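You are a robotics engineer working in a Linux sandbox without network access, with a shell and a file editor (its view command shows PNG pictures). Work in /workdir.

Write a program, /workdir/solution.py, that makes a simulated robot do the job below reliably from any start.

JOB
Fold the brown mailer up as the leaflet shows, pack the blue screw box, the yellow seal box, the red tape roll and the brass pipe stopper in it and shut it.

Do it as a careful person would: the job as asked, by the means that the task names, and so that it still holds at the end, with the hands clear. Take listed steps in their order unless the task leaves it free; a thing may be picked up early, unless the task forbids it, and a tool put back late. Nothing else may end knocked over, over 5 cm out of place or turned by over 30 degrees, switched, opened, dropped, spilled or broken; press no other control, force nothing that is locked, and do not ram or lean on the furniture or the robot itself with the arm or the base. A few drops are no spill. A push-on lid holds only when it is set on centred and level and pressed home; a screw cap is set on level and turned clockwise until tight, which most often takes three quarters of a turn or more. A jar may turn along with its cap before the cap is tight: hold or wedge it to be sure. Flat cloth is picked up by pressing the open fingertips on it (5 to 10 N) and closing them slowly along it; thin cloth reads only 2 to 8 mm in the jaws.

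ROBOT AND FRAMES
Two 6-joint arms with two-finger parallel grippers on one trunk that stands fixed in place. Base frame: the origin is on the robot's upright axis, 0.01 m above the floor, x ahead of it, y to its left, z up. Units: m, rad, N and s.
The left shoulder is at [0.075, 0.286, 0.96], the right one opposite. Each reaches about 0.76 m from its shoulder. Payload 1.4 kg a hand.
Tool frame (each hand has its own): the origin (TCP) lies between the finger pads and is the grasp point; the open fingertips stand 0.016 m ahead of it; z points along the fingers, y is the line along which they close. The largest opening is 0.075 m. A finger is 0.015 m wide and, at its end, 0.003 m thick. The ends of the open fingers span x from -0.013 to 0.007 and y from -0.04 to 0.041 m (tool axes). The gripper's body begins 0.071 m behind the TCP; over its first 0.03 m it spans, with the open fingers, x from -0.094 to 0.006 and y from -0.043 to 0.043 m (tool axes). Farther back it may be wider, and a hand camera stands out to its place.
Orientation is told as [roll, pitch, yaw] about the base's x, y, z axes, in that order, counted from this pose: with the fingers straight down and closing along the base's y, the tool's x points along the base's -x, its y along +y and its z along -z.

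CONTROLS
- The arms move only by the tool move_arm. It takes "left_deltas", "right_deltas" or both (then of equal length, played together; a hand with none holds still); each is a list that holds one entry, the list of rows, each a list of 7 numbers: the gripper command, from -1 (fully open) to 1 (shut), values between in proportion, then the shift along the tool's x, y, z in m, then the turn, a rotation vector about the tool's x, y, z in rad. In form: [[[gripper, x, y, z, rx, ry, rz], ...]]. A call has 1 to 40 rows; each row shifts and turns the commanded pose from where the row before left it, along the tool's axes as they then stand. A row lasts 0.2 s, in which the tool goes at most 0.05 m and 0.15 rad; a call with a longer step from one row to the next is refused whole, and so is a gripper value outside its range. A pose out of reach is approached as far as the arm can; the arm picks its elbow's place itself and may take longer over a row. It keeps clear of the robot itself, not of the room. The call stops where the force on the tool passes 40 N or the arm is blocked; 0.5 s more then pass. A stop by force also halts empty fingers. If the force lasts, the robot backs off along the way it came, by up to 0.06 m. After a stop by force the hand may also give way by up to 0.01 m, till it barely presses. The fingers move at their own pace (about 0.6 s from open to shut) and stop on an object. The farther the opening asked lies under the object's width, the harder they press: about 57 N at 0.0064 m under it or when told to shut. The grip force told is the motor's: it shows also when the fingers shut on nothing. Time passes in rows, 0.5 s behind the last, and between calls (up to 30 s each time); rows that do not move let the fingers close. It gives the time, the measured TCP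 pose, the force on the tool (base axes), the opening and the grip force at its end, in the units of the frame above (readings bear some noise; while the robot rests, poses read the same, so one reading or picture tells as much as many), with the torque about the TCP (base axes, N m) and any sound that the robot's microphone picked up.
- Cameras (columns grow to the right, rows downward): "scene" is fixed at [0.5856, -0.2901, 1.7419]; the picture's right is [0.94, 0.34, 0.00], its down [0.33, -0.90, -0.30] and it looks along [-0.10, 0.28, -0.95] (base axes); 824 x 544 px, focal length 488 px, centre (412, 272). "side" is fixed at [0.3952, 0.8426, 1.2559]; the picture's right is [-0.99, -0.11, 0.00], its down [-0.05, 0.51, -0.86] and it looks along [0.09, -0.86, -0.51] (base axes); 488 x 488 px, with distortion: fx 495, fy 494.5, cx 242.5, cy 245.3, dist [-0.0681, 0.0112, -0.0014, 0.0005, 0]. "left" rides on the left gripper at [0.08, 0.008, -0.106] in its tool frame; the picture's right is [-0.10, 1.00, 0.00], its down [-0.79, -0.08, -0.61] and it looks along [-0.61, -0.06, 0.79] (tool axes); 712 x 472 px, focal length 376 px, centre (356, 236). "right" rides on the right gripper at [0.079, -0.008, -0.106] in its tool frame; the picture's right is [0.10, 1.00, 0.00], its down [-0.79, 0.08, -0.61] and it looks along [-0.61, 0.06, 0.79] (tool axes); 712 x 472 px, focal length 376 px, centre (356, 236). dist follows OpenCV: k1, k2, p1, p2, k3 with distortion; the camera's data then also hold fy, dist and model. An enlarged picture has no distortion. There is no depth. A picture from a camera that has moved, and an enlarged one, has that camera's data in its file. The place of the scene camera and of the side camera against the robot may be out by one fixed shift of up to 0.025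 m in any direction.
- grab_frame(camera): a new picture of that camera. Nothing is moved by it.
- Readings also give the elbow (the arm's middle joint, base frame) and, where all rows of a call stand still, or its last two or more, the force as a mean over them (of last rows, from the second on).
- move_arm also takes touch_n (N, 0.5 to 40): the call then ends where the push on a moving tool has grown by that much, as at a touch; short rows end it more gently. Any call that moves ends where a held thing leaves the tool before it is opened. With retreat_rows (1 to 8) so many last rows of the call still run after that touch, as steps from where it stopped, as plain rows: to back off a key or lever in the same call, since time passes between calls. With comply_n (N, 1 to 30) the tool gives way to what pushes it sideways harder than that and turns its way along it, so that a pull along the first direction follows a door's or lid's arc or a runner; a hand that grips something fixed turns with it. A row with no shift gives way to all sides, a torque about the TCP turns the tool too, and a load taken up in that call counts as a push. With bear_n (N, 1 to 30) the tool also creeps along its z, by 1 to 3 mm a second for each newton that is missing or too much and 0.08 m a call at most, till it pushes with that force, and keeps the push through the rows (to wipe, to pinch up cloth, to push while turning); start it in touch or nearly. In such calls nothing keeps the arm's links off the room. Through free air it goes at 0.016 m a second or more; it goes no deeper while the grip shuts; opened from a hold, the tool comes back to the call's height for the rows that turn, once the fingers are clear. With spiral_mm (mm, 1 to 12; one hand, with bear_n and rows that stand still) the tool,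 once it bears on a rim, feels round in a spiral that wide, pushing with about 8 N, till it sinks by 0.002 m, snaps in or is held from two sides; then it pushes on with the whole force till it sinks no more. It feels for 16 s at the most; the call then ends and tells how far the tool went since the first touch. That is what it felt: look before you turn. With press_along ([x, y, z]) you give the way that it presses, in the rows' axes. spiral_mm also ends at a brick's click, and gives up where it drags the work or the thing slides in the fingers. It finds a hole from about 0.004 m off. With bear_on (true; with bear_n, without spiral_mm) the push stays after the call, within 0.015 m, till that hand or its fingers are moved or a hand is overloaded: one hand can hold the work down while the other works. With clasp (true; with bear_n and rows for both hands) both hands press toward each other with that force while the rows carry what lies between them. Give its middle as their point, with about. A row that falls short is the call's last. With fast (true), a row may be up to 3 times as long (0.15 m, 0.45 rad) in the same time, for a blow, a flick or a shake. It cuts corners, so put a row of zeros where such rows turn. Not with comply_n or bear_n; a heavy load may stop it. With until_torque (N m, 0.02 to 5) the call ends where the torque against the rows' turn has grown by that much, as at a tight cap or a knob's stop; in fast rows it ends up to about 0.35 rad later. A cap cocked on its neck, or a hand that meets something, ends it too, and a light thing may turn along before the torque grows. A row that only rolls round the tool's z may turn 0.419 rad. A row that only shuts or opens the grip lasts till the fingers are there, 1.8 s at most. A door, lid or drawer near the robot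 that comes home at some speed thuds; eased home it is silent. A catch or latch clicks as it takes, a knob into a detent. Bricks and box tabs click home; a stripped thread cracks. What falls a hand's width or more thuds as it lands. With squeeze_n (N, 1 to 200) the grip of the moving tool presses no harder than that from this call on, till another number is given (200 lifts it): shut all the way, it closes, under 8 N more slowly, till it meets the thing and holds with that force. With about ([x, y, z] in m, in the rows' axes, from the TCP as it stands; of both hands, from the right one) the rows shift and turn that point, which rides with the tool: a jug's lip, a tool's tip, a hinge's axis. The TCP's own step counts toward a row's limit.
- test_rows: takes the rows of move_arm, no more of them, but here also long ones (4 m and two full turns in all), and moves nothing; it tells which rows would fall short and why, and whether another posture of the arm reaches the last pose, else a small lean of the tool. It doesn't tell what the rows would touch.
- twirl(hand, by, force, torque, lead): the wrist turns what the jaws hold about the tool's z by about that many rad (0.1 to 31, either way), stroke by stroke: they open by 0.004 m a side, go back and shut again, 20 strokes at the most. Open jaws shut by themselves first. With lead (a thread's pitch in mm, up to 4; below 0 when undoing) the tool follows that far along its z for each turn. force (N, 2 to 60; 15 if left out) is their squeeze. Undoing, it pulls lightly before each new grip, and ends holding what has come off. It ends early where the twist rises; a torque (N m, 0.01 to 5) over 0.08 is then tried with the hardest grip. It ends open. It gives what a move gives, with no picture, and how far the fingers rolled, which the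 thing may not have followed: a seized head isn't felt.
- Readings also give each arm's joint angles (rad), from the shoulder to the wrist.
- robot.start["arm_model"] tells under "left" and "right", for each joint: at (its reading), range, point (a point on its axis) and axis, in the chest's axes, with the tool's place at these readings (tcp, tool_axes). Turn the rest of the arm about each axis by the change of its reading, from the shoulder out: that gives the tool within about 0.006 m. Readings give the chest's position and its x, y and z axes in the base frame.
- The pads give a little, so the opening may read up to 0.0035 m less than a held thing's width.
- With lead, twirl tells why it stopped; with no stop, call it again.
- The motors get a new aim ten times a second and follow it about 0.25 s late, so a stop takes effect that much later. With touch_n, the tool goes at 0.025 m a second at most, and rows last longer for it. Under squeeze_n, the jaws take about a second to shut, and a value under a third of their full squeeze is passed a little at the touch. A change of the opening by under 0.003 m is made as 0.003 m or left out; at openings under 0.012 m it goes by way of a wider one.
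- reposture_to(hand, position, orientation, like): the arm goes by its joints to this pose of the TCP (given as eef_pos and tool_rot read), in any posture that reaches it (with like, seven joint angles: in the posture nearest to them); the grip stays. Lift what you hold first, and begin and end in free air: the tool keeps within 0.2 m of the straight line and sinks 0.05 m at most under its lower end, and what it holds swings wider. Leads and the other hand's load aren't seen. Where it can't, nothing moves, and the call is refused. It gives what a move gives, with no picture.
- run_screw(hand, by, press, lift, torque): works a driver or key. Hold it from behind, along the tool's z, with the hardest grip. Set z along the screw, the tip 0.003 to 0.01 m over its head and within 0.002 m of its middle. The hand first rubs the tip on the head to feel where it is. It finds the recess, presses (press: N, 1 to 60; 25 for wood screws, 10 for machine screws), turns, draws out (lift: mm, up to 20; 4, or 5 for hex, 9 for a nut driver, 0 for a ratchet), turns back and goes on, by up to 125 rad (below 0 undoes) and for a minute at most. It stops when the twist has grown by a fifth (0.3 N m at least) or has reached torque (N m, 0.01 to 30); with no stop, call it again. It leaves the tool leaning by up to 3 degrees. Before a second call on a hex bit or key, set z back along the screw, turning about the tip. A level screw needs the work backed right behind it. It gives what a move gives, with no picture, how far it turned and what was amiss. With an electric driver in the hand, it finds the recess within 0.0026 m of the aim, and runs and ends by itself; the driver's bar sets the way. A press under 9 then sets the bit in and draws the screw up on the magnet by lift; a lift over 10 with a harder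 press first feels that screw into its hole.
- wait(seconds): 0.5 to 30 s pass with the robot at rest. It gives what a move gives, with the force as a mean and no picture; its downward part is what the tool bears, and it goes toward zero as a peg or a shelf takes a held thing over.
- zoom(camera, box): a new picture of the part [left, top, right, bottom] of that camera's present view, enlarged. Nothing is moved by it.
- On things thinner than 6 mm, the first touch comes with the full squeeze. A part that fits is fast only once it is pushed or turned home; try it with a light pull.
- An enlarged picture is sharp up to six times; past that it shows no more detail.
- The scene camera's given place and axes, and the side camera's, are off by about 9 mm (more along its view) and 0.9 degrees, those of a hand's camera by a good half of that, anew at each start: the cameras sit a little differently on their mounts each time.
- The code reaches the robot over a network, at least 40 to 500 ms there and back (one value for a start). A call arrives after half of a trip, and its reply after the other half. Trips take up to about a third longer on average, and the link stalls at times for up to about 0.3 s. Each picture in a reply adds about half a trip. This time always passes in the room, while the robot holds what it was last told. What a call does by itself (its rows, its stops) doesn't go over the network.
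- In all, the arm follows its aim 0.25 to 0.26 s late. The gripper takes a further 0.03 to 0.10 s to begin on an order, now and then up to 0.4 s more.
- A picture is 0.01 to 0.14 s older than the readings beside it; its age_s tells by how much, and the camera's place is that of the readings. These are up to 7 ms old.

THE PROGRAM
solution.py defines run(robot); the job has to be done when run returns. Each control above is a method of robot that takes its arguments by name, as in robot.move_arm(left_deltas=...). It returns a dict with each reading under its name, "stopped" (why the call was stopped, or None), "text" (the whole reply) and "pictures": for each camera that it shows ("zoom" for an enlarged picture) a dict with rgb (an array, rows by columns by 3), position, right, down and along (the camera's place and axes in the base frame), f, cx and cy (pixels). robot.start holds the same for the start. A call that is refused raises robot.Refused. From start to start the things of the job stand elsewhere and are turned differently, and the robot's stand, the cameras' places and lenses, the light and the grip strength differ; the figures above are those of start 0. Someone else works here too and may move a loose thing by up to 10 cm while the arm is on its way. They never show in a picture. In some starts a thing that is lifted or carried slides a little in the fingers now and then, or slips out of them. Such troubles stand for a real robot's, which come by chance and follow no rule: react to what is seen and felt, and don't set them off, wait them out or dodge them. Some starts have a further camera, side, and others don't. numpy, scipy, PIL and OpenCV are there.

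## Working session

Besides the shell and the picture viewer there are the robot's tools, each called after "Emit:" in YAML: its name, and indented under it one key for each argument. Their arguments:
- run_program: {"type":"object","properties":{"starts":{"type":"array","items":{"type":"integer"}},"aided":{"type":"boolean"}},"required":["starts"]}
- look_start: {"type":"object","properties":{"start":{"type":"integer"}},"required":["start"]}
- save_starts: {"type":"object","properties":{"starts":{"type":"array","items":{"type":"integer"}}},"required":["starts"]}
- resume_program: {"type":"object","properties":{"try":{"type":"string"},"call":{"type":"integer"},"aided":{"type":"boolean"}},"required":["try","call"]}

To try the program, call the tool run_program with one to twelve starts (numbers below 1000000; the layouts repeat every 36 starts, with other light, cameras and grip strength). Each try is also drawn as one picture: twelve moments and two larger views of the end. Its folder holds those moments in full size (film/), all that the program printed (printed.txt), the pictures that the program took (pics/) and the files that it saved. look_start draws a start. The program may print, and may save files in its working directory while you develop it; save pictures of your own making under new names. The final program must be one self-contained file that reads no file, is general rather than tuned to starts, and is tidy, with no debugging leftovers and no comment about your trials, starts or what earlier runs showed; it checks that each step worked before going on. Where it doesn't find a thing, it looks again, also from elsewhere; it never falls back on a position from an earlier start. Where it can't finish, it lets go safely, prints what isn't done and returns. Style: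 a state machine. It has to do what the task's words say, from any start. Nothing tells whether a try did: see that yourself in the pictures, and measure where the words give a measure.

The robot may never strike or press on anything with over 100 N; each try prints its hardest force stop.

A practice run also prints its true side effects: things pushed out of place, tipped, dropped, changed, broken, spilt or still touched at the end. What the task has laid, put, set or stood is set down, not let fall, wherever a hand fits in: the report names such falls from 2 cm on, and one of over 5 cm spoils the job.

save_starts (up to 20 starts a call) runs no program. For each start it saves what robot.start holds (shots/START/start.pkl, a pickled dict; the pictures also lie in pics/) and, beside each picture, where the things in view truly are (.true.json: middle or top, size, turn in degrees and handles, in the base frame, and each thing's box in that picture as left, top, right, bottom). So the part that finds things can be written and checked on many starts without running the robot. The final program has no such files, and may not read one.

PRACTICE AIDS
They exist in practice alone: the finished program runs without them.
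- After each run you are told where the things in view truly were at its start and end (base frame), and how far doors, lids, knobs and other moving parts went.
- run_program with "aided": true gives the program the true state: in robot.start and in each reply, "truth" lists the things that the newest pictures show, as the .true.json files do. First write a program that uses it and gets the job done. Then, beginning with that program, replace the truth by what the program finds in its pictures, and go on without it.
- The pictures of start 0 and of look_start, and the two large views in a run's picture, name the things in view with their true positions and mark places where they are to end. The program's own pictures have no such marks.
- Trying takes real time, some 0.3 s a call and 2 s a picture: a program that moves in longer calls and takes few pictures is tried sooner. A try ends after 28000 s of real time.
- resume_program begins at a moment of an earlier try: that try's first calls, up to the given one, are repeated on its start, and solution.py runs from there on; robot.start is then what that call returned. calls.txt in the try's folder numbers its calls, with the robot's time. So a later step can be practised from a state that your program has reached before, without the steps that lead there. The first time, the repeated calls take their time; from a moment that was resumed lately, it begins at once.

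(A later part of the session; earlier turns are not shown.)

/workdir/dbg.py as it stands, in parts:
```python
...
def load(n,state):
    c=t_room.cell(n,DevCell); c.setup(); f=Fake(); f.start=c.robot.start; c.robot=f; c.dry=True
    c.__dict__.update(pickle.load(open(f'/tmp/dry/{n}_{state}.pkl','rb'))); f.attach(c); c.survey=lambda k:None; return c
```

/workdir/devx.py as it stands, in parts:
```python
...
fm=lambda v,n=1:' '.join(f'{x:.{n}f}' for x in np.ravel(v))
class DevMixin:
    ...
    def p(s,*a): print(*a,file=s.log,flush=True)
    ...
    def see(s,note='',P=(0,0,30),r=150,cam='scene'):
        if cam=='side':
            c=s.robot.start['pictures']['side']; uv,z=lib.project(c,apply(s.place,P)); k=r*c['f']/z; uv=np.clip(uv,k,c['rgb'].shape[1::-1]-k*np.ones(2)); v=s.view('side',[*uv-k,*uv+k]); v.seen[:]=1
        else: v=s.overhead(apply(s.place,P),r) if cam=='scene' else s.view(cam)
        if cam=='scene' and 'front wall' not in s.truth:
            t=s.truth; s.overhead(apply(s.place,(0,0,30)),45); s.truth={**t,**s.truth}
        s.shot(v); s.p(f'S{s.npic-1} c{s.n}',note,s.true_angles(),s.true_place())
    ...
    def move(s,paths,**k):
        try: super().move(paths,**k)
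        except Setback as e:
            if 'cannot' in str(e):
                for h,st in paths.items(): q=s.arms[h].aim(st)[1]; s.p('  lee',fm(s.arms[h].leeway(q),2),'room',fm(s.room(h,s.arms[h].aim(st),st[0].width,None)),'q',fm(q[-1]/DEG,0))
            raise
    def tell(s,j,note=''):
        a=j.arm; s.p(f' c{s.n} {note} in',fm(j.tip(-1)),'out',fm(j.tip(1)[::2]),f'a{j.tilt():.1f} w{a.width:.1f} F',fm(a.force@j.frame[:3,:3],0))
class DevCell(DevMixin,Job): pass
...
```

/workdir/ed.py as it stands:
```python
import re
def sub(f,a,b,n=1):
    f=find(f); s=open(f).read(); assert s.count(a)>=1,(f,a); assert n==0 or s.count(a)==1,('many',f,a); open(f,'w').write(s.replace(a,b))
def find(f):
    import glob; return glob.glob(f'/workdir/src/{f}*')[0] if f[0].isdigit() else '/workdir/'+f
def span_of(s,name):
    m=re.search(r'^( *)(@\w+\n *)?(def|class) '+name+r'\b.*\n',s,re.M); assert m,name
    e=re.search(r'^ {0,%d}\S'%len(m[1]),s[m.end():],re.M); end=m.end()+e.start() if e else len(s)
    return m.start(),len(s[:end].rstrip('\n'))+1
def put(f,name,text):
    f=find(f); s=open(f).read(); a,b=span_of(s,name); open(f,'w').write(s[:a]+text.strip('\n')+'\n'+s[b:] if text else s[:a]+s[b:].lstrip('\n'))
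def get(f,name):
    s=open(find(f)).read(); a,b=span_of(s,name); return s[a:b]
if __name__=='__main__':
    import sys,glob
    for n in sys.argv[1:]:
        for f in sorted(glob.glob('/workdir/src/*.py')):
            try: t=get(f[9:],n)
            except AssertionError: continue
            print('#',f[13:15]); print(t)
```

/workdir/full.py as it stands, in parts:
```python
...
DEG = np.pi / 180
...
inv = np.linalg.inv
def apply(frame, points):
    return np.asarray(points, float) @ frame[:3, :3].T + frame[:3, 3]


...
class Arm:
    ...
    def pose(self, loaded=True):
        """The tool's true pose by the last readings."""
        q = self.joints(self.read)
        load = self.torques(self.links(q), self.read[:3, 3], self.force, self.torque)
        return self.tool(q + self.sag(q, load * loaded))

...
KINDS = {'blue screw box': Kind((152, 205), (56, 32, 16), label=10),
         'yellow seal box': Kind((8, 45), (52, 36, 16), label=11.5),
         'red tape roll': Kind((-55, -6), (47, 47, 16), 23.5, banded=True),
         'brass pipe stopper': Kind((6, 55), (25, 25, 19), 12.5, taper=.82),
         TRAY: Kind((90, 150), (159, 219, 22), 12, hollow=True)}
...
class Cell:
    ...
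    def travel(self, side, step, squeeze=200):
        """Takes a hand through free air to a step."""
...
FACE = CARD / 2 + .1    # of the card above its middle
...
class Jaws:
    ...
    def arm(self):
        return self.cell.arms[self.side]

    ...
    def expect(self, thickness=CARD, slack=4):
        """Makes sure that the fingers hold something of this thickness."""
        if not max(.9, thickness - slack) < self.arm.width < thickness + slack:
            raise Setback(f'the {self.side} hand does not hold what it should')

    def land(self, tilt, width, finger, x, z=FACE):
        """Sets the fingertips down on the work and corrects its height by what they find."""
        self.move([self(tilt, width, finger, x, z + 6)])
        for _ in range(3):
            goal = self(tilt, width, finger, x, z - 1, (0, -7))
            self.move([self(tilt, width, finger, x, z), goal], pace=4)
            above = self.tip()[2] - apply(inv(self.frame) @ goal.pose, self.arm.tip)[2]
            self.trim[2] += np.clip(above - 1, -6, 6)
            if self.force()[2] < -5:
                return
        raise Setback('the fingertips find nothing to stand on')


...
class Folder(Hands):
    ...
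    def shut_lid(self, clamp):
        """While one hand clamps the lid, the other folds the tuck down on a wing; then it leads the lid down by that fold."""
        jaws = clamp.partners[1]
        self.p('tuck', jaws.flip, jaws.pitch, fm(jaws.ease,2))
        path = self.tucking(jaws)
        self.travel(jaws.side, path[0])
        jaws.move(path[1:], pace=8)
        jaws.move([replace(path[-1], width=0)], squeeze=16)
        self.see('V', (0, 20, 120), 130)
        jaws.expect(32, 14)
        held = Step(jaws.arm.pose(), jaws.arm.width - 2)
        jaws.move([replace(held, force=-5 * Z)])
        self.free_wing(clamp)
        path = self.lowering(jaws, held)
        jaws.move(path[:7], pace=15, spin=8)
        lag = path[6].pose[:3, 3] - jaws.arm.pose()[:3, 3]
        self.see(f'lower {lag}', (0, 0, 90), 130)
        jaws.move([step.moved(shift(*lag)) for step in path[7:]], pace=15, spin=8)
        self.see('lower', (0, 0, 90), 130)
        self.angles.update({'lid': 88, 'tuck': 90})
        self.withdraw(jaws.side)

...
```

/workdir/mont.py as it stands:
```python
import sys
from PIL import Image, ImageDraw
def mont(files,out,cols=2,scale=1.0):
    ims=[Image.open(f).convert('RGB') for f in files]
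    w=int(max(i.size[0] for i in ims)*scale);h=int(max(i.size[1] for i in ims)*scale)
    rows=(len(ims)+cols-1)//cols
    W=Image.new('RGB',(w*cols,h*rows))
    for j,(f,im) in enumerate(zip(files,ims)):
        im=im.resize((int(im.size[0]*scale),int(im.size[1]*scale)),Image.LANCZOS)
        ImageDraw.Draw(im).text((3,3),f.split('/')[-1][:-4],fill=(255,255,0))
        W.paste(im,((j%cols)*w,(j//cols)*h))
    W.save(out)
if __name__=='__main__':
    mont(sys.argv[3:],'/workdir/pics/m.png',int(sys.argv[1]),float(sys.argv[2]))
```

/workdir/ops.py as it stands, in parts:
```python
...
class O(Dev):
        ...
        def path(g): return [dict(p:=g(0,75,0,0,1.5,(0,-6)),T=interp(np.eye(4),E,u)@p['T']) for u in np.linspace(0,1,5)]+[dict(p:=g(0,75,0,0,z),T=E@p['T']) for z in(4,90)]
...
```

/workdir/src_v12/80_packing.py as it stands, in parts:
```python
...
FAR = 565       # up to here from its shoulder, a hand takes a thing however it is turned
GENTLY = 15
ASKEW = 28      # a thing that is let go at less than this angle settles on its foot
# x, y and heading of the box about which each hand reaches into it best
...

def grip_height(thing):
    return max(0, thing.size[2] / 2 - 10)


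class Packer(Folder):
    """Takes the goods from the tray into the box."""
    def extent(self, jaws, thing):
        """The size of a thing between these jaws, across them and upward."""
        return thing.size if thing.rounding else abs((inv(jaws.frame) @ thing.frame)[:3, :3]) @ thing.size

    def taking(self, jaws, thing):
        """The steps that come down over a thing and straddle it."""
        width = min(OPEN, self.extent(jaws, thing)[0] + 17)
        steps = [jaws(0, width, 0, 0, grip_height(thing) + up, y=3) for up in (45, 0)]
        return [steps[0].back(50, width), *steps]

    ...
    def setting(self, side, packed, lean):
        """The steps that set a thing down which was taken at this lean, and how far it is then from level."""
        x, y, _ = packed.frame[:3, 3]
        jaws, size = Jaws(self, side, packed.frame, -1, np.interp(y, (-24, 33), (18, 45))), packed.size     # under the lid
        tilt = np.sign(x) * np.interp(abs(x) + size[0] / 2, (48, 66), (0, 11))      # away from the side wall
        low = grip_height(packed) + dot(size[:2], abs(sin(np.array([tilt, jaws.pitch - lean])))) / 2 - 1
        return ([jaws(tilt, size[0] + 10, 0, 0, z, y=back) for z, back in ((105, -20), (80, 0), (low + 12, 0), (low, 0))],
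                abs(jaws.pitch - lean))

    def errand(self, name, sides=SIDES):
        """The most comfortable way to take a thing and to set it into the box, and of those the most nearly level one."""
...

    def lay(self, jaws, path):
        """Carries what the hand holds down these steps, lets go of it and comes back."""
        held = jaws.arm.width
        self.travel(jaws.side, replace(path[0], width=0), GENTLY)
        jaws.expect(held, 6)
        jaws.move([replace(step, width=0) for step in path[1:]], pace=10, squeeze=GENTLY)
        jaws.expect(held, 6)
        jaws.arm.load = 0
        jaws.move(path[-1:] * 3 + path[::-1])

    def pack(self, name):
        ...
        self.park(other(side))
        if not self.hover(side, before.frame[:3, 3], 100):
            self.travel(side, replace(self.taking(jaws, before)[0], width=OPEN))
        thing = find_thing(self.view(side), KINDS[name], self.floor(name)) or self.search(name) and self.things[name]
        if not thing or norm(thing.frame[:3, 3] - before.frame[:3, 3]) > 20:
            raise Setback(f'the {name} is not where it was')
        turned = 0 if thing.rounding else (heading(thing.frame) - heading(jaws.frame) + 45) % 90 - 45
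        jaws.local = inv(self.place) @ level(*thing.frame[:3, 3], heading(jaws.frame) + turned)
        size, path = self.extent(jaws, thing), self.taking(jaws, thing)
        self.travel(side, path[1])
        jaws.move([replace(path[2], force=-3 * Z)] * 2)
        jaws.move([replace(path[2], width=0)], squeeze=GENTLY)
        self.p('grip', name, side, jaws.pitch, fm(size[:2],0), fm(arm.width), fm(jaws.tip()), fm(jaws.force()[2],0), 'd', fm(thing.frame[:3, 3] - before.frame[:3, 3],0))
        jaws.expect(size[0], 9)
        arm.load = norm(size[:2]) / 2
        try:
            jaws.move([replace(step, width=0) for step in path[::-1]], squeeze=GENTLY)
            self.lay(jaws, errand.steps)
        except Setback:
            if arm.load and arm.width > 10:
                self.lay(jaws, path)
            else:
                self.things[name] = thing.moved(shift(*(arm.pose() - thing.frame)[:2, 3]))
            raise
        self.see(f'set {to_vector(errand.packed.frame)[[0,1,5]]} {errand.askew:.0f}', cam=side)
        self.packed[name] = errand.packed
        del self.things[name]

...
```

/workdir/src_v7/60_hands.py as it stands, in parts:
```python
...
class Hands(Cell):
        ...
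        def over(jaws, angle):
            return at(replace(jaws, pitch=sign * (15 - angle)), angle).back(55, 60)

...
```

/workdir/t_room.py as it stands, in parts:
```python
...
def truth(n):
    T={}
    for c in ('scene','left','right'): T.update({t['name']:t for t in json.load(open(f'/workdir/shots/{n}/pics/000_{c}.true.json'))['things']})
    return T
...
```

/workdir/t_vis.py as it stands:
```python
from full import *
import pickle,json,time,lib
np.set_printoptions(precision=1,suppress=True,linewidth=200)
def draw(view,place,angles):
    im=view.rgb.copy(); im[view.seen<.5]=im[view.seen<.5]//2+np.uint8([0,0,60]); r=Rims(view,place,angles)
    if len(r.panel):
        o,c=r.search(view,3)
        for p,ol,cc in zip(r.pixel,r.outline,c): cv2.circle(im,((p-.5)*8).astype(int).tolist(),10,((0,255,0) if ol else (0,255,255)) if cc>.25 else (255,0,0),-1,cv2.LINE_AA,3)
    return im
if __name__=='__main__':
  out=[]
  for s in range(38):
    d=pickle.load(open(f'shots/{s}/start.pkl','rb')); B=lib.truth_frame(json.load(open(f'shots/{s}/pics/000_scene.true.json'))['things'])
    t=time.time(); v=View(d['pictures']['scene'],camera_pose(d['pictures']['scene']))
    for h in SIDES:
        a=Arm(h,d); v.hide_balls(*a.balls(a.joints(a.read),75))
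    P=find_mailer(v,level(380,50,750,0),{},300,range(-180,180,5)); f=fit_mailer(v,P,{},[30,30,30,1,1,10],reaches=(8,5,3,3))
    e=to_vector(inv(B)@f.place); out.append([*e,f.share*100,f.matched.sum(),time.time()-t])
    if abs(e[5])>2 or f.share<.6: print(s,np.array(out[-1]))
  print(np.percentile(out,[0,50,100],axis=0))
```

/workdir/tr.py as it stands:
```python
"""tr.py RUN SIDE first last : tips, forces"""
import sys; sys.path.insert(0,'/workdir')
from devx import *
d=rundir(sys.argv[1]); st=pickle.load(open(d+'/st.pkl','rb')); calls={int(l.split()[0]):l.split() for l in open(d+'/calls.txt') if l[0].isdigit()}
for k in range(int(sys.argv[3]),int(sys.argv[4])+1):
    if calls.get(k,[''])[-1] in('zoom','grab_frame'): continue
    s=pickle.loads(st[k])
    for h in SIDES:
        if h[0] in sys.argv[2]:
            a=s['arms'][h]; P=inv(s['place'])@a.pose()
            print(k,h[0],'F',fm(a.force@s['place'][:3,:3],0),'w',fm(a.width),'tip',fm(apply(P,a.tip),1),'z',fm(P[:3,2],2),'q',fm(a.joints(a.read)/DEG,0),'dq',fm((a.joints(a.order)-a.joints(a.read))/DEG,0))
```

```bash
cd /workdir && cat devx.py fr rs; cat src/35_things.py
```

```text
import sys,os,copy,pickle,json
sys.path.insert(0,'/workdir')
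import full
from full import *
import lib
from t_vis import draw
def short(n): return {'tuck':'tf','left wing':'llw','right wing':'rlw'}.get(n) or ''.join(w[0] for w in n.split())
fm=lambda v,n=1:' '.join(f'{x:.{n}f}' for x in np.ravel(v))
class DevMixin:
    def setup(s,call=0,st=None):
        s.log=open('log.txt','w'); s.n=call; s.st=st or {}; s.npic=0; s.truth={}; s.dry=False; s.verbose=0
    def p(s,*a): print(*a,file=s.log,flush=True)
    def save(s):
        s.st[s.n]=pickle.dumps({k:v for k,v in s.__dict__.items() if k not in('robot','log','st','n','npic','lastview','truth','heard','dry')}); pickle.dump(s.st,open('st.pkl','wb'))
    def call(s,name,**a):
        if name!='move_arm': s.save()
        r=super().call(name,**a); s.n+=1; s.t=r.get('t')
        if name in('zoom','grab_frame'): s.truth={t['name'].replace('brown mailer ',''):t for t in r.get('truth',[])}
        for k,v in r.items():
            if name not in('zoom','grab_frame') and not k.startswith(('left','right','chest','truth','pictures','text','stopped','arm_model','stops')) and k!='t': s.p(f'  c{s.n}',k,v)
        if r.get('stopped'): s.p(f'  c{s.n} STOP',r['stopped'][:110])
        for l in r['text'].split('\n'):
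            if any(w in l.lower() for w in ('out of reach',)): s.p(f'  c{s.n} !!',l[:170])
        s.save(); return r
    def view(s,camera,box=None):
        s.lastview=v=super().view(camera,box); return v
    def shot(s,v,place=None,angles=None):
        cv2.imwrite(f'v{s.npic}.png',draw(v,s.place if place is None else place,s.angles if angles is None else angles)[...,::-1]); cv2.imwrite(f'r{s.npic}.png',v.rgb[...,::-1])
        pickle.dump(dict(pose=v.pose,focal=v.focal,centre=v.centre,seen=np.packbits(v.seen>.5),place=s.place,angles=s.angles,truth=s.truth),open(f'r{s.npic}.pkl','wb')); s.npic+=1
    def true_angles(s): return ' '.join(f"{''.join(w[0] for w in k.split())}{t['now']:.0f}" for k,t in sorted(s.truth.items()) if abs(t.get('now',0))>1.5 and (abs(t.get('now',0)-90)>1.6 or 'lid' in k or 'tuck' in k))
    def match(s,view,free=None,**k):
        f=super().match(view,free,**k); s.shot(view,f.place,f.angles)
        s.p(f'V{s.npic-1} c{s.n} {f.share:.2f}/{f.matched.sum():.0f} d',fm(to_vector(inv(s.place)@f.place)[[0,1,2,5]],0),*[f'{short(n)}={f.angles.get(n,0):.0f}/{f.matched[NAMES.index(n)]:.0f}' for n in free or()],'|',s.true_angles()); return f
    def see(s,note='',P=(0,0,30),r=150,cam='scene'):
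        if cam=='side':
            c=s.robot.start['pictures']['side']; uv,z=lib.project(c,apply(s.place,P)); k=r*c['f']/z; uv=np.clip(uv,k,c['rgb'].shape[1::-1]-k*np.ones(2)); v=s.view('side',[*uv-k,*uv+k]); v.seen[:]=1
        else: v=s.overhead(apply(s.place,P),r) if cam=='scene' else s.view(cam)
        if cam=='scene' and 'front wall' not in s.truth:
            t=s.truth; s.overhead(apply(s.place,(0,0,30)),45); s.truth={**t,**s.truth}
        s.shot(v); s.p(f'S{s.npic-1} c{s.n}',note,s.true_angles(),s.true_place())
    def true_place(s):
        t=s.truth.get('brown mailer')
        return '@'+fm(apply(inv(s.place),np.array(t['centre'])*1000),0)+f" y{t['yaw']-heading(s.place):.0f} t{t['tilt']}"+s.true_goods() if t else ''
    def true_goods(s):
        t=s.truth['brown mailer']; F=inv(level(*np.array(t['centre'])*1000,t['yaw']))
        return ''.join(f" {n.split()[0]}:{fm(p,0)}/{(s.truth[n]['yaw']-t['yaw']+45)%90-45:.0f}/{s.truth[n]['tilt']:.0f}" for n in GOODS if n in s.truth and abs(p:=apply(F,np.array(s.truth[n]['centre'])*1000)).max()<95)
    def watch(s,side,P,eye):
        a=s.arms[side]; P,eye=apply(s.place,P),apply(s.place,eye)
        st=max((Step(axes(eye,X,P-eye)@turn(2,r*DEG)@turn(0,-12*DEG)@inv(a.mount),OPEN) for r in range(0,360,15)),key=lambda t:s.ease(side,[t]))
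        s.p('watch',fm(s.ease(side,[st]),2)); s.travel(side,st)
    def choose(s,*a,**k):
        j=super().choose(*a,**k); s.p('choose',j.side,j.flip,j.pitch,fm(j.local[:3,3],0),f'ease {j.ease:.2f}',*[f'| {k.flip} {k.pitch} {fm(k.local[:2,3],0)}' for k in j.partners]); return j
    def choose_pair(s,*a,**k):
        j0=super().choose_pair(*a,**k); s.p('pair',*[f'{j.side} {j.flip} {j.pitch} {fm(j.local[:2,3],0)} e{j.ease:.2f} |' for j in (j0,j0.holder)]); return j0
    def send(s,orders,pace,*a):
        s.save(); super().send(orders,pace,*a)
        for h in orders:
            e=to_vector(inv(s.arms[h].order)@s.arms[h].read)
            if pace>40 and (norm(e[:3])>4 or norm(e[3:])>1.2): s.p(f'  c{s.n} travel err',fm(e))
    def move(s,paths,**k):
        try: super().move(paths,**k)
        except Setback as e:
            if 'cannot' in str(e):
                for h,st in paths.items(): q=s.arms[h].aim(st)[1]; s.p('  lee',fm(s.arms[h].leeway(q),2),'room',fm(s.room(h,s.arms[h].aim(st),st[0].width,None)),'q',fm(q[-1]/DEG,0))
            raise
    def tell(s,j,note=''):
        a=j.arm; s.p(f' c{s.n} {note} in',fm(j.tip(-1)),'out',fm(j.tip(1)[::2]),f'a{j.tilt():.1f} w{a.width:.1f} F',fm(a.force@j.frame[:3,:3],0))
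class DevCell(DevMixin,Job): pass
def rundir(run):
    import glob
    if run=='-': return sorted(glob.glob('/workdir/runs/*'))[-1]
    n,_,k=str(run).partition('/'); return glob.glob(f'/workdir/runs/{int(n):03d}_start{k or "*"}')[0]
class Shim:
    def __init__(s,robot,start): s._r=robot; s.start=start
    def __getattr__(s,k): return getattr(s._r,k)
def make(robot,run=None,call=0):
    if run is None:
        c=DevCell(robot); c.setup(); pickle.dump({k:v for k,v in robot.start.items()},open('start.pkl','wb')); return c
    import glob,shutil
    d=rundir(run); shutil.copy(d+'/start.pkl','start.pkl')
    c=DevCell(Shim(robot,pickle.load(open('start.pkl','rb')))); st={k:v for k,v in pickle.load(open(d+'/st.pkl','rb')).items() if k<=call}
    c.__dict__.update(pickle.loads(st[call])); c.setup(call,st)
    if hasattr(type(robot),'dry'): robot.attach(c); c.dry=True
    return c

_move=Jaws.move
def _told(j,steps,**k):
    import inspect
    f=inspect.stack()[1]
    try: _move(j,steps,**k)
    finally:
        if getattr(j.cell,'verbose',1) and (not j.cell.dry or 'v' in sys.argv): j.cell.tell(j,f.function)
Jaws.move=_told

def why(c,side,steps,beside=None):
    a=c.arms[side]; q,o=a.aim(steps); b=np.r_[q-a.offset,o]; wd=max(s.width for s in steps); out=[]
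    for qq,s in zip(q,steps):
        ce,r=a.balls(qq,s.width); fr=c.place@panel_frames({**c.angles,**s.angles})
        d=box_distance((ce-fr[:,None,:3,3])@fr[:,:3,:3],*BOUNDS)-r; d=np.r_[d,[ce[:,2]-c.place[2,3]-r]]; d[:,:BLADES]=99
        i,k=np.unravel_index(d.argmin(),d.shape); out.append((d.min(),f'{d.min():.0f}:{short((NAMES+["T"])[i])}/{k}'))
    L=np.c_[b-a.low,a.high-b,b[:,2]-.5]; i,k=np.unravel_index(L.argmin(),L.shape)
    return f'lee {L.min():.2f}(J{k%6+1}{"-+s"[k//6]}@{i%len(steps)}{"o"*(i//len(steps))}) trunk {c.room(side,(q,o),wd,None):.0f} oth {c.room(side,(q,o),wd,beside):.0f} clut {(c.clutter(a.balls(q,wd)[0])-r).min():.0f} card {min(out)[1]}@{np.argmin([o[0] for o in out])} q {fm(q[[0,-1],1:]/DEG,0)}'

def _do(c,f,*a): c.p('==',c.n,f.__name__,*[x for x in a if isinstance(x,str)]); return f(*a)
DevMixin.do=_do
np.set_printoptions(precision=1,suppress=True)
DevMixin.why=why
full.fm=fm
_opt=Hands.options
def _options(s,frames,steps,*a,**k):
    o=_opt(s,frames,steps,*a,**k)
    if 'o' in sys.argv:
        for j in o[:8]: s.p('   opt',j.side,j.flip,j.pitch,fm(j.local[:3,3],0),why(s,j.side,steps(j),k.get('beside')))
    return o
DevCell.options=_options

class Halt(Exception): pass
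def _failed(c):
    import traceback
    c.p('   at',*[x.name for x in traceback.extract_tb(sys.exc_info()[2])][1:]); c.fails=getattr(c,'fails',0)+1
    c.see('failed',(0,0,30),200)
    if c.fails>=getattr(c,'maxfails',99): raise Halt
DevMixin.failed=_failed
def go(c,state,maxfails=1,last=None):
    c.fails=0; c.maxfails=maxfails
    if last: setattr(DevCell,last,lambda c:None)
    try: c.work(getattr(c,state))
    except Halt: pass
#!/bin/sh
cat > /workdir/solution.py <<F
import sys; sys.path.insert(0,'/workdir')
from devx import *
def run(robot):
    c=make(robot); ${2:-pass}
    go(c,'find_blank',${1:-3})
F
cd /workdir; python3 build.py
#!/bin/sh
# rs RUN CALL STATE [maxfails] [last] [extra code]
cat > /workdir/solution.py <<F
import sys; sys.path.insert(0,'/workdir')
from devx import *
def run(robot):
    c=make(robot,'$1',$2); ${6:-pass}
    go(c,'$3',${4:-1},'$5')
F
cd /workdir; python3 build.py
# ---------------------------------------------------------------- loose things

def rounded(size, radius):
    """Points round a rectangle with rounded corners, and the outward direction at each."""
    angles = (np.arange(0, 360, 90)[:, None] + np.linspace(.01, 89.99, 7)).ravel()
    outward = np.c_[cos(angles), sin(angles), 0 * angles]
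    return np.sign(outward) * (np.array(size) / 2 - radius) + radius * outward, outward


@dataclass
class Kind:
    hues: tuple
    size: tuple
    rounding: float = 0
    label: float = 0        # width of the white strip on its top
    taper: float = 1        # of its top against its foot
    banded: bool = False    # its sides have another colour
    hollow: bool = False

    def skin(self):
        """The corners of its coloured faces about its middle, and where each one's face looks."""
        ring, outward = rounded(self.size, self.rounding)
        up = np.tile(Z, (len(ring), 1))
        top, foot = ring * self.taper + up * self.size[2] / 2, ring - up * self.size[2] / 2
        faces = [(np.maximum(top, (-np.inf, self.label - self.size[1] / 2, 0)), up), (foot, -up)]
        sides = [(edge, outward + up * (1 - self.taper)) for edge in (top, foot) if not self.banded]
        return np.concatenate(faces + sides, 1)


TRAY = 'green tray'
KINDS = {'blue screw box': Kind((152, 205), (56, 32, 16), label=10),
         'yellow seal box': Kind((8, 45), (52, 36, 16), label=11.5),
         'red tape roll': Kind((-55, -6), (47, 47, 16), 23.5, banded=True),
         'brass pipe stopper': Kind((6, 55), (25, 25, 19), 12.5, taper=.82),
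         TRAY: Kind((90, 150), (159, 219, 22), 12, hollow=True)}
GOODS = [name for name in KINDS if name != TRAY]


@dataclass
class Lying:
    """A loose thing as it lies: a level frame under its middle, and its size along that frame."""
    frame: np.ndarray
    size: np.ndarray
    rounding: float
    hollow: bool = False

    def moved(self, by):
        return replace(self, frame=by @ self.frame)

    def outline(self):
        ring = apply(self.frame, rounded(self.size, self.rounding)[0])
        return np.linspace(ring, np.roll(ring, 1, 0), 6, endpoint=False).reshape(-1, 3)

    def beside(self, points):
        """How far the points lie from it as seen from above."""
        half = self.size[:2] / 2 - self.rounding
        return box_distance(apply(inv(self.frame), points)[..., :2], -half, half) - self.rounding

    def distance(self, points):
        aside = abs(self.beside(points) + 2) - 2 if self.hollow else self.beside(points)
        return box_distance(np.stack([aside, points[..., 2] - self.frame[2, 3] - self.size[2]], -1), -np.inf, 0)
```

```bash
cd /workdir && cat > /tmp/vw.py <<'E'
import sys,glob,re,pickle
sys.path.insert(0,'/workdir')
from devx import *
for d in sorted(glob.glob('/workdir/runs/09[3-6]*')):
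    try: L=open(d+'/log.txt').read()
    except: continue
    st=None
    for m in re.finditer(r'^S(\d+) c(\d+) V (.*)$',L,re.M):
        st=st or pickle.load(open(d+'/st.pkl','rb'))
        n=int(m[2]); s=pickle.loads(st[n]); a=s['arms']['right']
        print(d[-11:],m[1],n,fm(a.width),fm(a.force,0),fm(apply(inv(s['place'])@a.pose(),a.tip),0),fm(a.offset/DEG,1),m[3][:70])
E
python3 /tmp/vw.py; python3 mont.py 2 1 runs/096_start83/r75.png runs/096_start81/$(grep -oP '^S\K\d+(?= c\d+ V )' runs/096_start81/log.txt | head -1 | sed 's/^/r/').png
```

```text
093_start48 73 460 41.6 -0 -1 10 29 40 150 1.1 -0.9 0.7 -2.0 0.3 0.7 llw172 lwt88 l4 rlw102 rwt87 tf115 @4 3 2 y1 t2 blue:-46 23 8/1/2 yell
093_start53 73 461 39.0 -1 2 10 28 43 151 -1.1 -0.5 0.7 0.1 0.3 -2.0 llw172 l2 rlw102 rwt87 tf115 @-8 -2 2 y3 t1 blue:-44 23 9/1/1 yellow:3
094_start41 77 480 41.4 -0 -1 12 30 39 151 2.0 -0.5 -0.7 -3.8 1.1 -0.1 llw172 lwt88 l5 rlw102 rwt87 tf115 @10 -8 1 y0 t2 blue:-43 25 9/-1/2 y
094_start64 84 571 40.8 -0 -1 10 30 43 149 0.6 -0.4 -0.4 0.8 0.5 -2.9 liw94 llw172 lwt85 l3 rlw102 rwt87 tf115 @1 9 -2 y1 t0 blue:-46 20 9/-
095_start66 78 525 42.9 1 -1 12 31 40 149 0.7 -0.7 -0.1 -1.3 1.5 1.6 llw172 lwt88 l3 rlw102 rwt87 tf115 @2 -3 -1 y1 t0 blue:-42 23 10/0/0 y
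096_start72 74 478 41.0 -0 0 10 30 45 151 -1.0 -0.2 0.2 2.1 -0.5 -1.7 liw97 llw172 lwt82 l3 rlw102 rwt88 tf115 @-4 10 1 y2 t1 blue:-41 13 9/
096_start74 82 499 43.0 -2 0 6 28 42 148 -2.0 -0.7 0.7 2.0 -0.2 -2.0 liw92 llw172 lwt87 l3 rlw102 rwt88 tf115 @-10 -0 -1 y6 t0 blue:-47 23 
096_start78 88 551 43.9 0 -2 10 32 42 148 -1.7 -0.9 1.2 -2.0 -0.6 -0.1 liw95 llw172 lwt84 l3 rlw102 rwt88 tf115 @-8 -10 1 y3 t0 blue:-45 25 9
096_start81 82 514 42.1 -3 -0 6 33 45 149 -1.2 -0.3 0.1 1.2 -1.6 -1.2 llw172 lwt88 l3 rlw102 rwt87 tf115 @0 8 0 y2 t1 blue:-46 26 10/-1/1 ye
096_start83 75 508 47.1 1 -2 10 33 45 145 0.2 -0.7 0.7 -3.2 1.3 -0.9 llw172 lwt88 l3 riw92 rlw102 rwt88 tf115 @1 -5 2 y2 t1 blue:-45 20 9/1
096_start83 79 530 48.6 -0 -1 8 36 38 141 0.2 -0.7 0.7 -3.2 1.3 -0.9 llw172 lwt88 l6 riw92 rlw102 rwt87 tf115 @5 -2 1 y2 t0 blue:-43 15 10/
096_start83 83 552 47.9 -3 -2 8 36 36 142 0.2 -0.7 0.7 -3.2 1.3 -0.9 llw172 lwt88 l7 riw92 rlw102 rwt87 tf115 @2 -4 1 y2 t0 blue:-43 10 10/
```

View /workdir/pics/m.png

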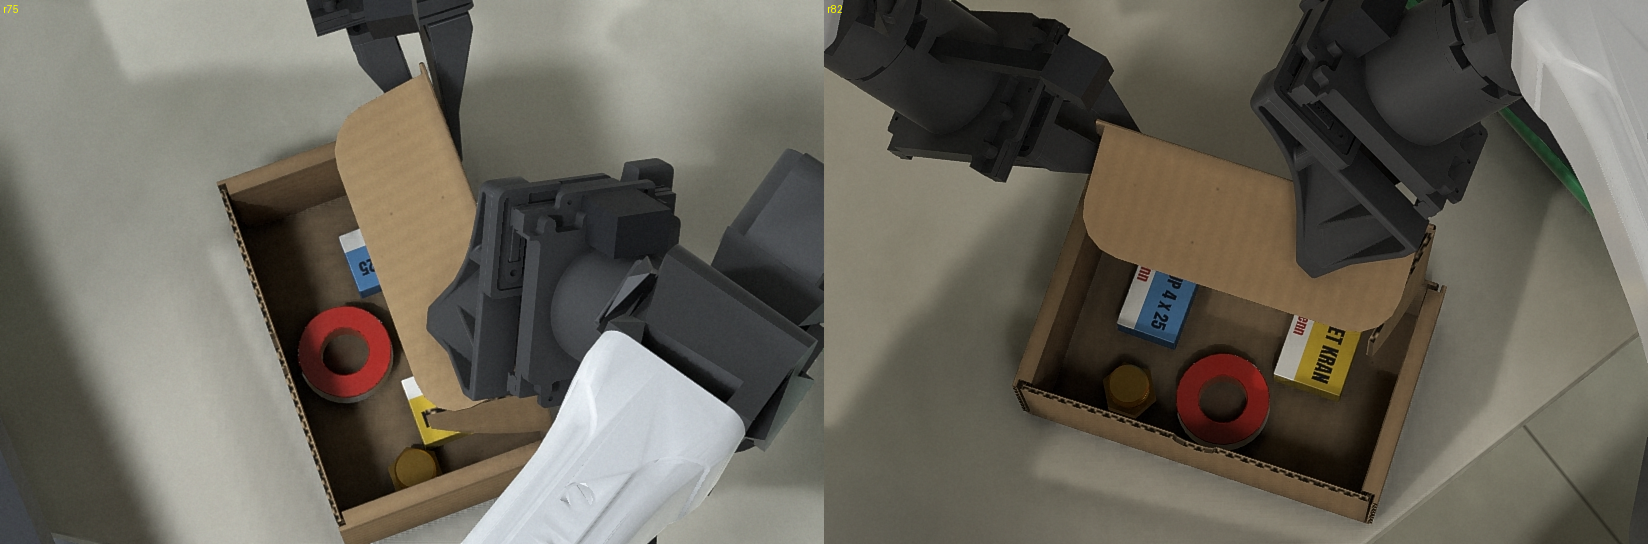

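```bash
cd /workdir && python3 - <<'E'
from ed import *
sub('70',"jaws.expect(32, 14)","jaws.expect(42, 14)")
E
for d in runs/08[4-9]* runs/09[0-6]*; do grep -H -A3 -E '^grip' $d/log.txt 2>/dev/null | grep -E 'grip|STOP|!!|thud' | sed 's/runs\///; s/\/log.txt//' | cut -c1-130; done | grep -vE 'grip (blue|yellow|red)' ; echo; ./sl 096_start78 pack_goods 24 200
```

```text
086_start20:grip brass pipe stopper right 22 26 26 19.7 d -1 -3 0
093_start48:grip brass pipe stopper right 38 26 26 19.3 d -1 -5 0
093_start53:grip brass pipe stopper right 30 26 26 24.2 d 1 -6 0
094_start39:grip brass pipe stopper right 22 26 26 18.4 d 1 -3 0
094_start39-  c395 STOP stopped in row 13 (right hand): the held thing left the tool; the commanded pose is now the measured one
094_start39-!! 396 the right hand does not hold what it should
094_start41:grip brass pipe stopper right 38 26 26 24.4 d -1 -1 0
094_start64:grip brass pipe stopper left 30 26 26 24.4 d -1 -3 0
095_start40:grip brass pipe stopper left 22 25 25 27.1 2.8 3.2 2.8 -6 d 1 -2 0
095_start52:grip brass pipe stopper left 30 25 25 27.8 2.3 2.5 3.3 -3 d 1 -1 0
095_start66:grip brass pipe stopper right 30 25 25 28.1 -4.7 2.6 1.9 -0 d 1 -3 0
096_start72:grip brass pipe stopper right 30 25 25 27.3 1.4 6.0 5.1 0 d -0 -5 0
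096_start74:grip brass pipe stopper right 30 25 25 24.8 -4.7 2.9 5.3 -1 d -2 -0 0
096_start78:grip brass pipe stopper right 30 25 25 25.7 -1.3 3.8 5.6 -0 d -7 -3 0
096_start78-  c473 STOP stopped in row 4 (right hand): the held thing left the tool; the commanded pose is now the measured one
096_start78-!! 474 the right hand does not hold what it should
096_start78:grip brass pipe stopper right 30 25 25 24.8 1.3 3.3 3.7 -0 d -7 -3 0
096_start81:grip brass pipe stopper right 30 25 25 24.8 4.6 3.0 5.2 -0 d 2 -2 0
096_start83:grip brass pipe stopper right 30 25 25 28.1 -0.1 1.6 0.7 0 d 2 -4 0
096_start83-  c414 heard thud
096_start83-  c414 STOP stopped in row 19 (right hand): the held thing left the tool; the commanded pose is now the measured one
096_start83-!! 414 stopped in row 19 (right hand): the held thing left the tool; the commanded pose is now the measured one

== 419 pack_goods
V69 c420 0.73/294 d -0 -0 0 -0 | liw94 lwt85
grip blue screw box right 38 32 56 31.7 0.0 1.9 -0.6 -0 d -5 -3 0
S70 c431 set [-44.  23.   0.] 2 liw94 lwt85 @-11 -6 1 y1 t0
V71 c433 0.75/249 d -0 3 -0 -1 | liw94 lwt85
grip yellow seal box right 38 36 52 37.6 -1.8 4.0 4.8 0 d -4 -3 0
S72 c444 set [42. 25.  0.] 3 rwt88 @-10 -8 1 y2 t0
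V73 c446 0.72/249 d 0 1 -0 0 | liw94 lwt85
grip red tape roll right 22 47 47 47.5 -1.9 4.7 4.9 0 d -5 -5 0
S74 c457 set [  0.  -22.5   0. ] 3 liw94 lwt85 rwt88 @-10 -9 1 y2 t0
V75 c459 0.72/248 d 0 0 0 -0 | liw94 lwt85
bring 427 108 -83 -> 375 90 -96 0.17
tow 1 left 0 0.46
V76 c467 0.80/260 d 0 -2 0 1 | liw94 lwt85
grip brass pipe stopper right 30 25 25 25.7 -1.3 3.8 5.6 -0 d -7 -3 0
  c473 STOP stopped in row 4 (right hand): the held thing left the tool; the commanded pose is now the measured one
!! 474 the right hand does not hold what it should
   at pack_goods settle pack lay expect
S77 c476 failed rwt88 @-8 -10 1 y1 t0
== 479 pack_goods
V78 c480 0.79/257 d -0 -0 0 -0 | liw94 lwt85
grip brass pipe stopper right 30 25 25 24.8 1.3 3.3 3.7 -0 d -7 -3 0
S79 c491 set [-47.5 -26.3   0. ] 12 liw94 lwt85 @-8 -10 1 y1 t0
== 491 return_tray
```

```bash
cd /workdir && python3 tr.py 96/83 r 408 416; grep -E '^ *41[0-5]' runs/096_start83/calls.txt | cut -c1-200; cat runs/096_start83/printed.txt | tail -30 | cut -c1-400; ls runs/096_start83 | grep -v -E '^[rv][0-9]'
```

```text
408 r F 2 -3 -0 w 74.9 tip 155.1 100.2 83.0 z -0.00 -0.01 -1.00 q 30 60 45 77 88 1 dq 0 0 -1 0 0 -0
410 r F 0 -1 1 w 42.2 tip 128.1 139.4 47.6 z -0.50 -0.05 -0.87 q 24 51 71 46 61 -61 dq -0 -0 0 0 -0 -0
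411 r F 1 -1 4 w 41.8 tip 132.8 138.0 1.7 z -0.49 -0.06 -0.87 q 24 55 74 41 62 -61 dq 0 -0 1 -1 1 -0
412 r F 2 -1 -0 w 28.1 tip 129.7 140.8 3.2 z -0.50 -0.05 -0.87 q 24 55 74 40 61 -61 dq 0 -0 0 -0 0 -0
413 r F 0 0 -1 w 27.7 tip 154.3 143.2 89.7 z -0.49 -0.05 -0.87 q 21 46 70 54 61 -64 dq 0 -1 0 -0 -0 -0
414 r F -1 0 1 w 5.3 tip 81.8 -24.0 252.0 z -0.34 0.04 -0.94 q 44 27 63 75 78 -6 dq 0 0 0 0 0 0
416 r F 0 0 0 w 39.9 tip 81.4 -23.6 251.7 z -0.34 0.04 -0.94 q 44 27 63 75 78 -6 dq -0 -0 0 -0 -0 -0
410 1227.9 s move_arm
411 1229.8 s move_arm
412 1231.3 s move_arm
413 1234.0 s move_arm
414 1239.1 s move_arm
415 1239.3 s zoom
Setback in pack_goods: stopped in row 19 (right hand): the held thing left the tool; the commanded pose is now the measured one
Setback in shut_box: the right hand does not hold what it should
Setback in shut_box: the right hand does not hold what it should
Setback in shut_box: the right hand does not hold what it should
calls.txt
film
film.png
log.txt
pics
printed.txt
solution.py
st.pkl
start.pkl
```

```bash
cd /workdir && python3 - <<'E'
from ed import *
sub('35',"    hollow: bool = False\n\n    def skin","    hollow: bool = False\n    squeeze: float = 15     # that it bears well\n\n    def skin")
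sub('35',"12.5, taper=.82)","12.5, taper=.82, squeeze=45)")
sub('80',"GENTLY = 15\n","")
sub('80',"def lay(self, jaws, path):","def lay(self, jaws, path, squeeze):")
sub('80',"self.lay(jaws, errand.steps)","self.lay(jaws, errand.steps, squeeze)")
sub('80',"self.lay(jaws, path)\n","self.lay(jaws, path, squeeze)\n")
s=open('src/80_packing.py').read().replace('GENTLY','squeeze')
s=s.replace('''        size, path = self.extent(jaws, thing), self.taking(jaws, thing)
        self.travel(side, path[1])
        jaws.move([replace(path[2], force=-3 * Z)] * 2)
        jaws.move([replace(path[2], width=0)], squeeze=squeeze)
''','''        size, squeeze, over = self.extent(jaws, thing), KINDS[name].squeeze, self.taking(jaws, thing)[1]
        self.travel(side, over)
        jaws.land(0, over.width, 0, 0, 0, AHEAD)
        path = self.taking(jaws, thing)
        jaws.move([path[2], replace(path[2], width=0)], squeeze=squeeze)
''')
s=s.replace('''def grip_height(thing):
    return max(0, thing.size[2] / 2 - 10)


''','').replace("grip_height(thing) + up, y=3)","up, y=AHEAD)").replace("grip_height(packed) + ","")
s=s.replace("ASKEW = 28 ","AHEAD = 3       # of a thing's middle stand the tips of the leaning fingers\nASKEW = 28 ")
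open('src/80_packing.py','w').write(s)
sub('60','''    def land(self, tilt, width, finger, x, z=FACE):''','''    def land(self, tilt, width, finger, x, z=FACE, y=0):''')
sub('60','''        self.move([self(tilt, width, finger, x, z + 6)])''','''        self.move([self(tilt, width, finger, x, z + 6, y=y)])''')
sub('60','''z - 1, (0, -7))
            self.move([self(tilt, width, finger, x, z), goal], pace=4)''','''z - 1, (0, -7), y=y)
            self.move([self(tilt, width, finger, x, z, y=y), goal], pace=4)''')
E
cat > /tmp/hook.py <<'E'
from devx import *
import devx
_lay=DevCell.lay
def lay(c,jaws,path,sq):
    c.see('lifted',cam=jaws.side); c.p(c.truth.get('brass pipe stopper'), fm(apply(jaws.arm.pose(),jaws.arm.tip)))
    _t=c.travel
    def tr(*a):
        _t(*a); c.tell(jaws,'over'); c.see('over',cam=jaws.side); c.p(c.truth.get('brass pipe stopper'), fm(apply(jaws.arm.pose(),jaws.arm.tip)))
    DevCell.travel=lambda s,*a:tr(*a)
    try: _lay(c,jaws,path,sq)
    finally: del DevCell.travel
DevCell.lay=lay
E
cp /tmp/hook.py hook.py; ./rs 96/83 404 pack_goods 1 return_tray "c.verbose=1; import hook"
```

```text
(no output)
```

Emit:
resume_program:
  try: "096_start83"
  call: 404
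  aided: true

```text
start 83: the program ran to its end; ended at 1253 s after 16 calls; force stops 0; side effects: order tray was pushed out of place; picture: runs/103_start83/film.png
truly, at the start (base frame, m): brown mailer middle [0.287, 0.149, 0.744], turned -4.0 degrees; blue screw box middle [0.621, -0.153, 0.755], turned -170.0 degrees; brown mailer inside top [0.287, 0.153, 0.746], turned -4.0 degrees; yellow seal box middle [0.689, -0.203, 0.755], turned -170.0 degrees; red tape roll middle [0.678, -0.082, 0.755], turned -174.0 degrees; brass pipe stopper middle [0.603, -0.082, 0.757], turned -174.0 degrees; brown mailer right outer wall middle [0.413, 0.141, 0.744], turned to -0.0 degrees (shut 90.0, open 0.0); brown mailer right back ear middle [0.408, 0.229, 0.744], turned to 0.0 degrees (shut 90.0, open 0.0); brown mailer back wall middle [0.293, 0.238, 0.744], turned to -0.0 degrees (shut 90.0, open 0.0); brown mailer right wall top middle [0.449, 0.139, 0.744], turned to 0.0 degrees (shut 90.0, open 0.0); brown mailer right front ear middle [0.396, 0.054, 0.744], turned to -0.0 degrees (shut 90.0, open 0.0); brown mailer front wall middle [0.281, 0.061, 0.744], turned to 0.0 degrees (shut 90.0, open 0.0); brown mailer right inner wall middle [0.484, 0.136, 0.744], turned to 0.0 degrees (shut 90.0, open 0.0); brown mailer right lid wing middle [0.404, 0.318, 0.744], turned to 0.0 degrees (shut 90.0, open 0.0); brown mailer lid middle [0.299, 0.325, 0.744], turned to -0.0 degrees (shut 90.0, open 0.0); brown mailer left back ear middle [0.178, 0.244, 0.744], turned to 0.0 degrees (shut 90.0, open 0.0)
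truly, at the end (base frame, m): brown mailer middle [0.364, 0.093, 0.744], turned -96.0 degrees; blue screw box middle [0.388, 0.136, 0.754], turned 175.0 degrees; brown mailer inside top [0.368, 0.093, 0.746], turned -96.0 degrees; yellow seal box middle [0.382, 0.05, 0.754], turned 174.0 degrees; red tape roll middle [0.339, 0.097, 0.754], turned 156.0 degrees; brass pipe stopper middle [0.339, 0.145, 0.756], turned 114.0 degrees; brown mailer left wall top middle [0.373, 0.183, 0.81], turned to 88.4 degrees (shut 90.0, open 0.0); brown mailer front wall middle [0.307, 0.099, 0.777], turned to 89.8 degrees (shut 90.0, open 0.0); brown mailer left front ear middle [0.342, 0.186, 0.776], turned to 89.5 degrees (shut 90.0, open 0.0); brown mailer left inner wall middle [0.373, 0.179, 0.778], turned to 91.0 degrees (shut 90.0, open 0.0); brown mailer left outer wall middle [0.373, 0.186, 0.777], turned to 89.6 degrees (shut 90.0, open 0.0); brown mailer lid middle [0.42, 0.088, 0.864], turned to 0.5 degrees (shut 90.0, open 0.0); brown mailer left lid wing middle [0.431, 0.193, 0.864], turned to 0.1 degrees (shut 90.0, open 0.0); brown mailer left back ear middle [0.404, 0.18, 0.776], turned to 89.5 degrees (shut 90.0, open 0.0); brown mailer tuck flap middle [0.419, 0.088, 0.948], turned to 0.1 degrees (shut 90.0, open 0.0); brown mailer back wall middle [0.42, 0.088, 0.777], turned to 89.9 degrees (shut 90.0, open 0.0)
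truly, parts that move: brown mailer right outer wall turns from 90 (shut) to 0 (open) degrees: -0 at the start, -0.1 to 90.5 on the way, 89.6 at the end; brown mailer right back ear turns from 90 (shut) to 0 (open) degrees: 0 at the start, 0 to 166.6 on the way, 89.8 at the end; brown mailer back wall turns from 90 (shut) to 0 (open) degrees: -0 at the start, -0.2 to 92.2 on the way, 89.9 at the end; brown mailer right wall top turns from 90 (shut) to 0 (open) degrees: 0 at the start, -3 to 89.6 on the way, 88 at the end; brown mailer right front ear turns from 90 (shut) to 0 (open) degrees: -0 at the start, -26.6 to 159.8 on the way, 89.6 at the end; brown mailer front wall turns from 90 (shut) to 0 (open) degrees: 0 at the start, 0 to 147.6 on the way, 89.8 at the end; brown mailer right inner wall turns from 90 (shut) to 0 (open) degrees: 0 at the start, 0 to 136.6 on the way, 91.4 at the end; brown mailer right lid wing turns from 90 (shut) to 0 (open) degrees: 0 at the start, -2.2 to 0.7 on the way, -0.2 at the end
The mailer is folded, packed and shut.
```

```bash
cd /workdir && cut -c1-250 runs/103_start83/log.txt; python3 mont.py 2 1 runs/103_start83/r1.png runs/103_start83/r2.png; cat /tmp/plan.txt | head
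```

```text
== 404 pack_goods
V0 c406 0.84/270 d -0 0 -0 0 | 
 c411 land in -19.3 1.9 8.4 out 22.9 8.2 a-0.3 w42.2 F 1 -2 1
 c412 land in -24.0 3.3 -1.0 out 17.8 -1.4 a-0.7 w41.8 F -3 1 7
 c413 pack in -13.7 4.0 4.1 out 13.7 4.0 a-0.2 w27.4 F -0 -0 2
grip brass pipe stopper right 30 25 25 27.4 -0.0 4.0 4.0 -2 d 1 -4 0
 c414 pack in -12.1 -22.7 87.6 out 15.3 87.5 a-0.2 w27.4 F 1 -0 -1
S1 c415 lifted rwt88 @-0 -5 1 y-0 t0 blue:-45 19 10/1/0 yellow:41 22 10/0/0 red:-1 -25 10/-18/0
{'name': 'brass pipe stopper', 'centre': [0.488, -0.072, 0.84], 'size': [0.029, 0.025, 0.02], 'yaw': -172.0, 'tilt': 1, 'foot_top_z': [0.83, 0.85]} 497.5 -75.5 829.2
 c416 over in -165.0 208.7 111.4 out -167.7 108.0 a-127.8 w27.0 F -0 -2 -2
S2 c417 over  @-0 -5 1 y-0 t0 blue:-45 19 10/1/0 yellow:41 22 10/0/0 red:-1 -25 10/-18/0
{'name': 'brass pipe stopper', 'centre': [0.321, 0.145, 0.859], 'size': [0.029, 0.025, 0.02], 'yaw': 97.0, 'tilt': 14, 'foot_top_z': [0.845, 0.874]} 329.7 142.7 851.4
 c418 lay in -145.0 208.1 11.1 out -147.8 7.7 a-129.5 w27.0 F 0 -0 -1
 c419 lay in -165.9 216.8 110.5 out -169.3 105.8 a-126.6 w35.0 F -0 1 -0
S3 c420 set [-47.5 -26.3   0. ] 12  @-0 -5 1 y-0 t0 blue:-45 19 10/1/0 yellow:41 22 10/0/0 red:-1 -25 10/-18/0 brass:-49 -30 12/30/0
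== 420 <lambda>
0: ok 25s cb:375,94,-50 tfe:425,100,-84 T537,-149,ri T637,-181,ri frw:370,50,-80 sb:360,50,-98
1: ok 75s cb:295,78,-44 le:315,46,-62 sf:325,78,-26 sf:305,62,-56 cbw:315,46,-44 tfe:425,100,-84 T537,-170,ri T577,-154,ri sb:360,50,-98
2: ok 31s cb:385,110,-50 tfe:425,100,-84 bt:375,106,-96 T546,-103,ri T696,-199,ri frw:370,50,-80 sb:360,50,-98
3: ok 79s cb:365,94,-50 le:345,110,-50 sf:335,78,-50 cbw:335,78,-32 tfe:405,116,-84 bt:False,0.03 bt:False,0.03 bt:False,0.03 bt:375,220,-45 T489,5,ri T609,-75,ri frw:370,50,-80 sb:360,50,-98
4: ok 47s cb:325,142,-44 le:345,190,-50 cbw:335,158,-38 tfe:425,116,-84 bt:325,252,-39 T536,131,l T666,83,l frw:370,146,-74 sb:350,146,-98
5: ok 78s cb:295,62,-50 le:295,62,-74 le:295,62,-50 sf:335,30,-26 sf:275,78,-74 cbw:315,62,-32 tfe:425,100,-84 frw:370,50,-80 sb:360,34,-98
6: ok 38s cb:355,158,-50 cbw:365,158,-38 tfe:415,84,-84 T573,-147,ri T593,-131,ri sb:360,50,-98
7: ok 38s cb:365,126,-50 tfe:415,100,-84 bt:375,122,-84 T488,-60,ri T638,-108,ri frw:370,50,-80 sb:360,50,-98
8: ok 28s cb:385,110,-50 tfe:425,116,-84 bt:375,90,-96 T549,-180,ri T589,-180,ri frw:370,50,-80 sb:360,50,-98
9: ok 55s cb:345,110,-50 sf:345,94,-44 sf:325,78,-50 cbw:325,126,-38 tfe:415,116,-84 bt:375,90,-96 T507,-101,ri T587,-117,ri frw:370,50,-80 sb:360,50,-98
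```

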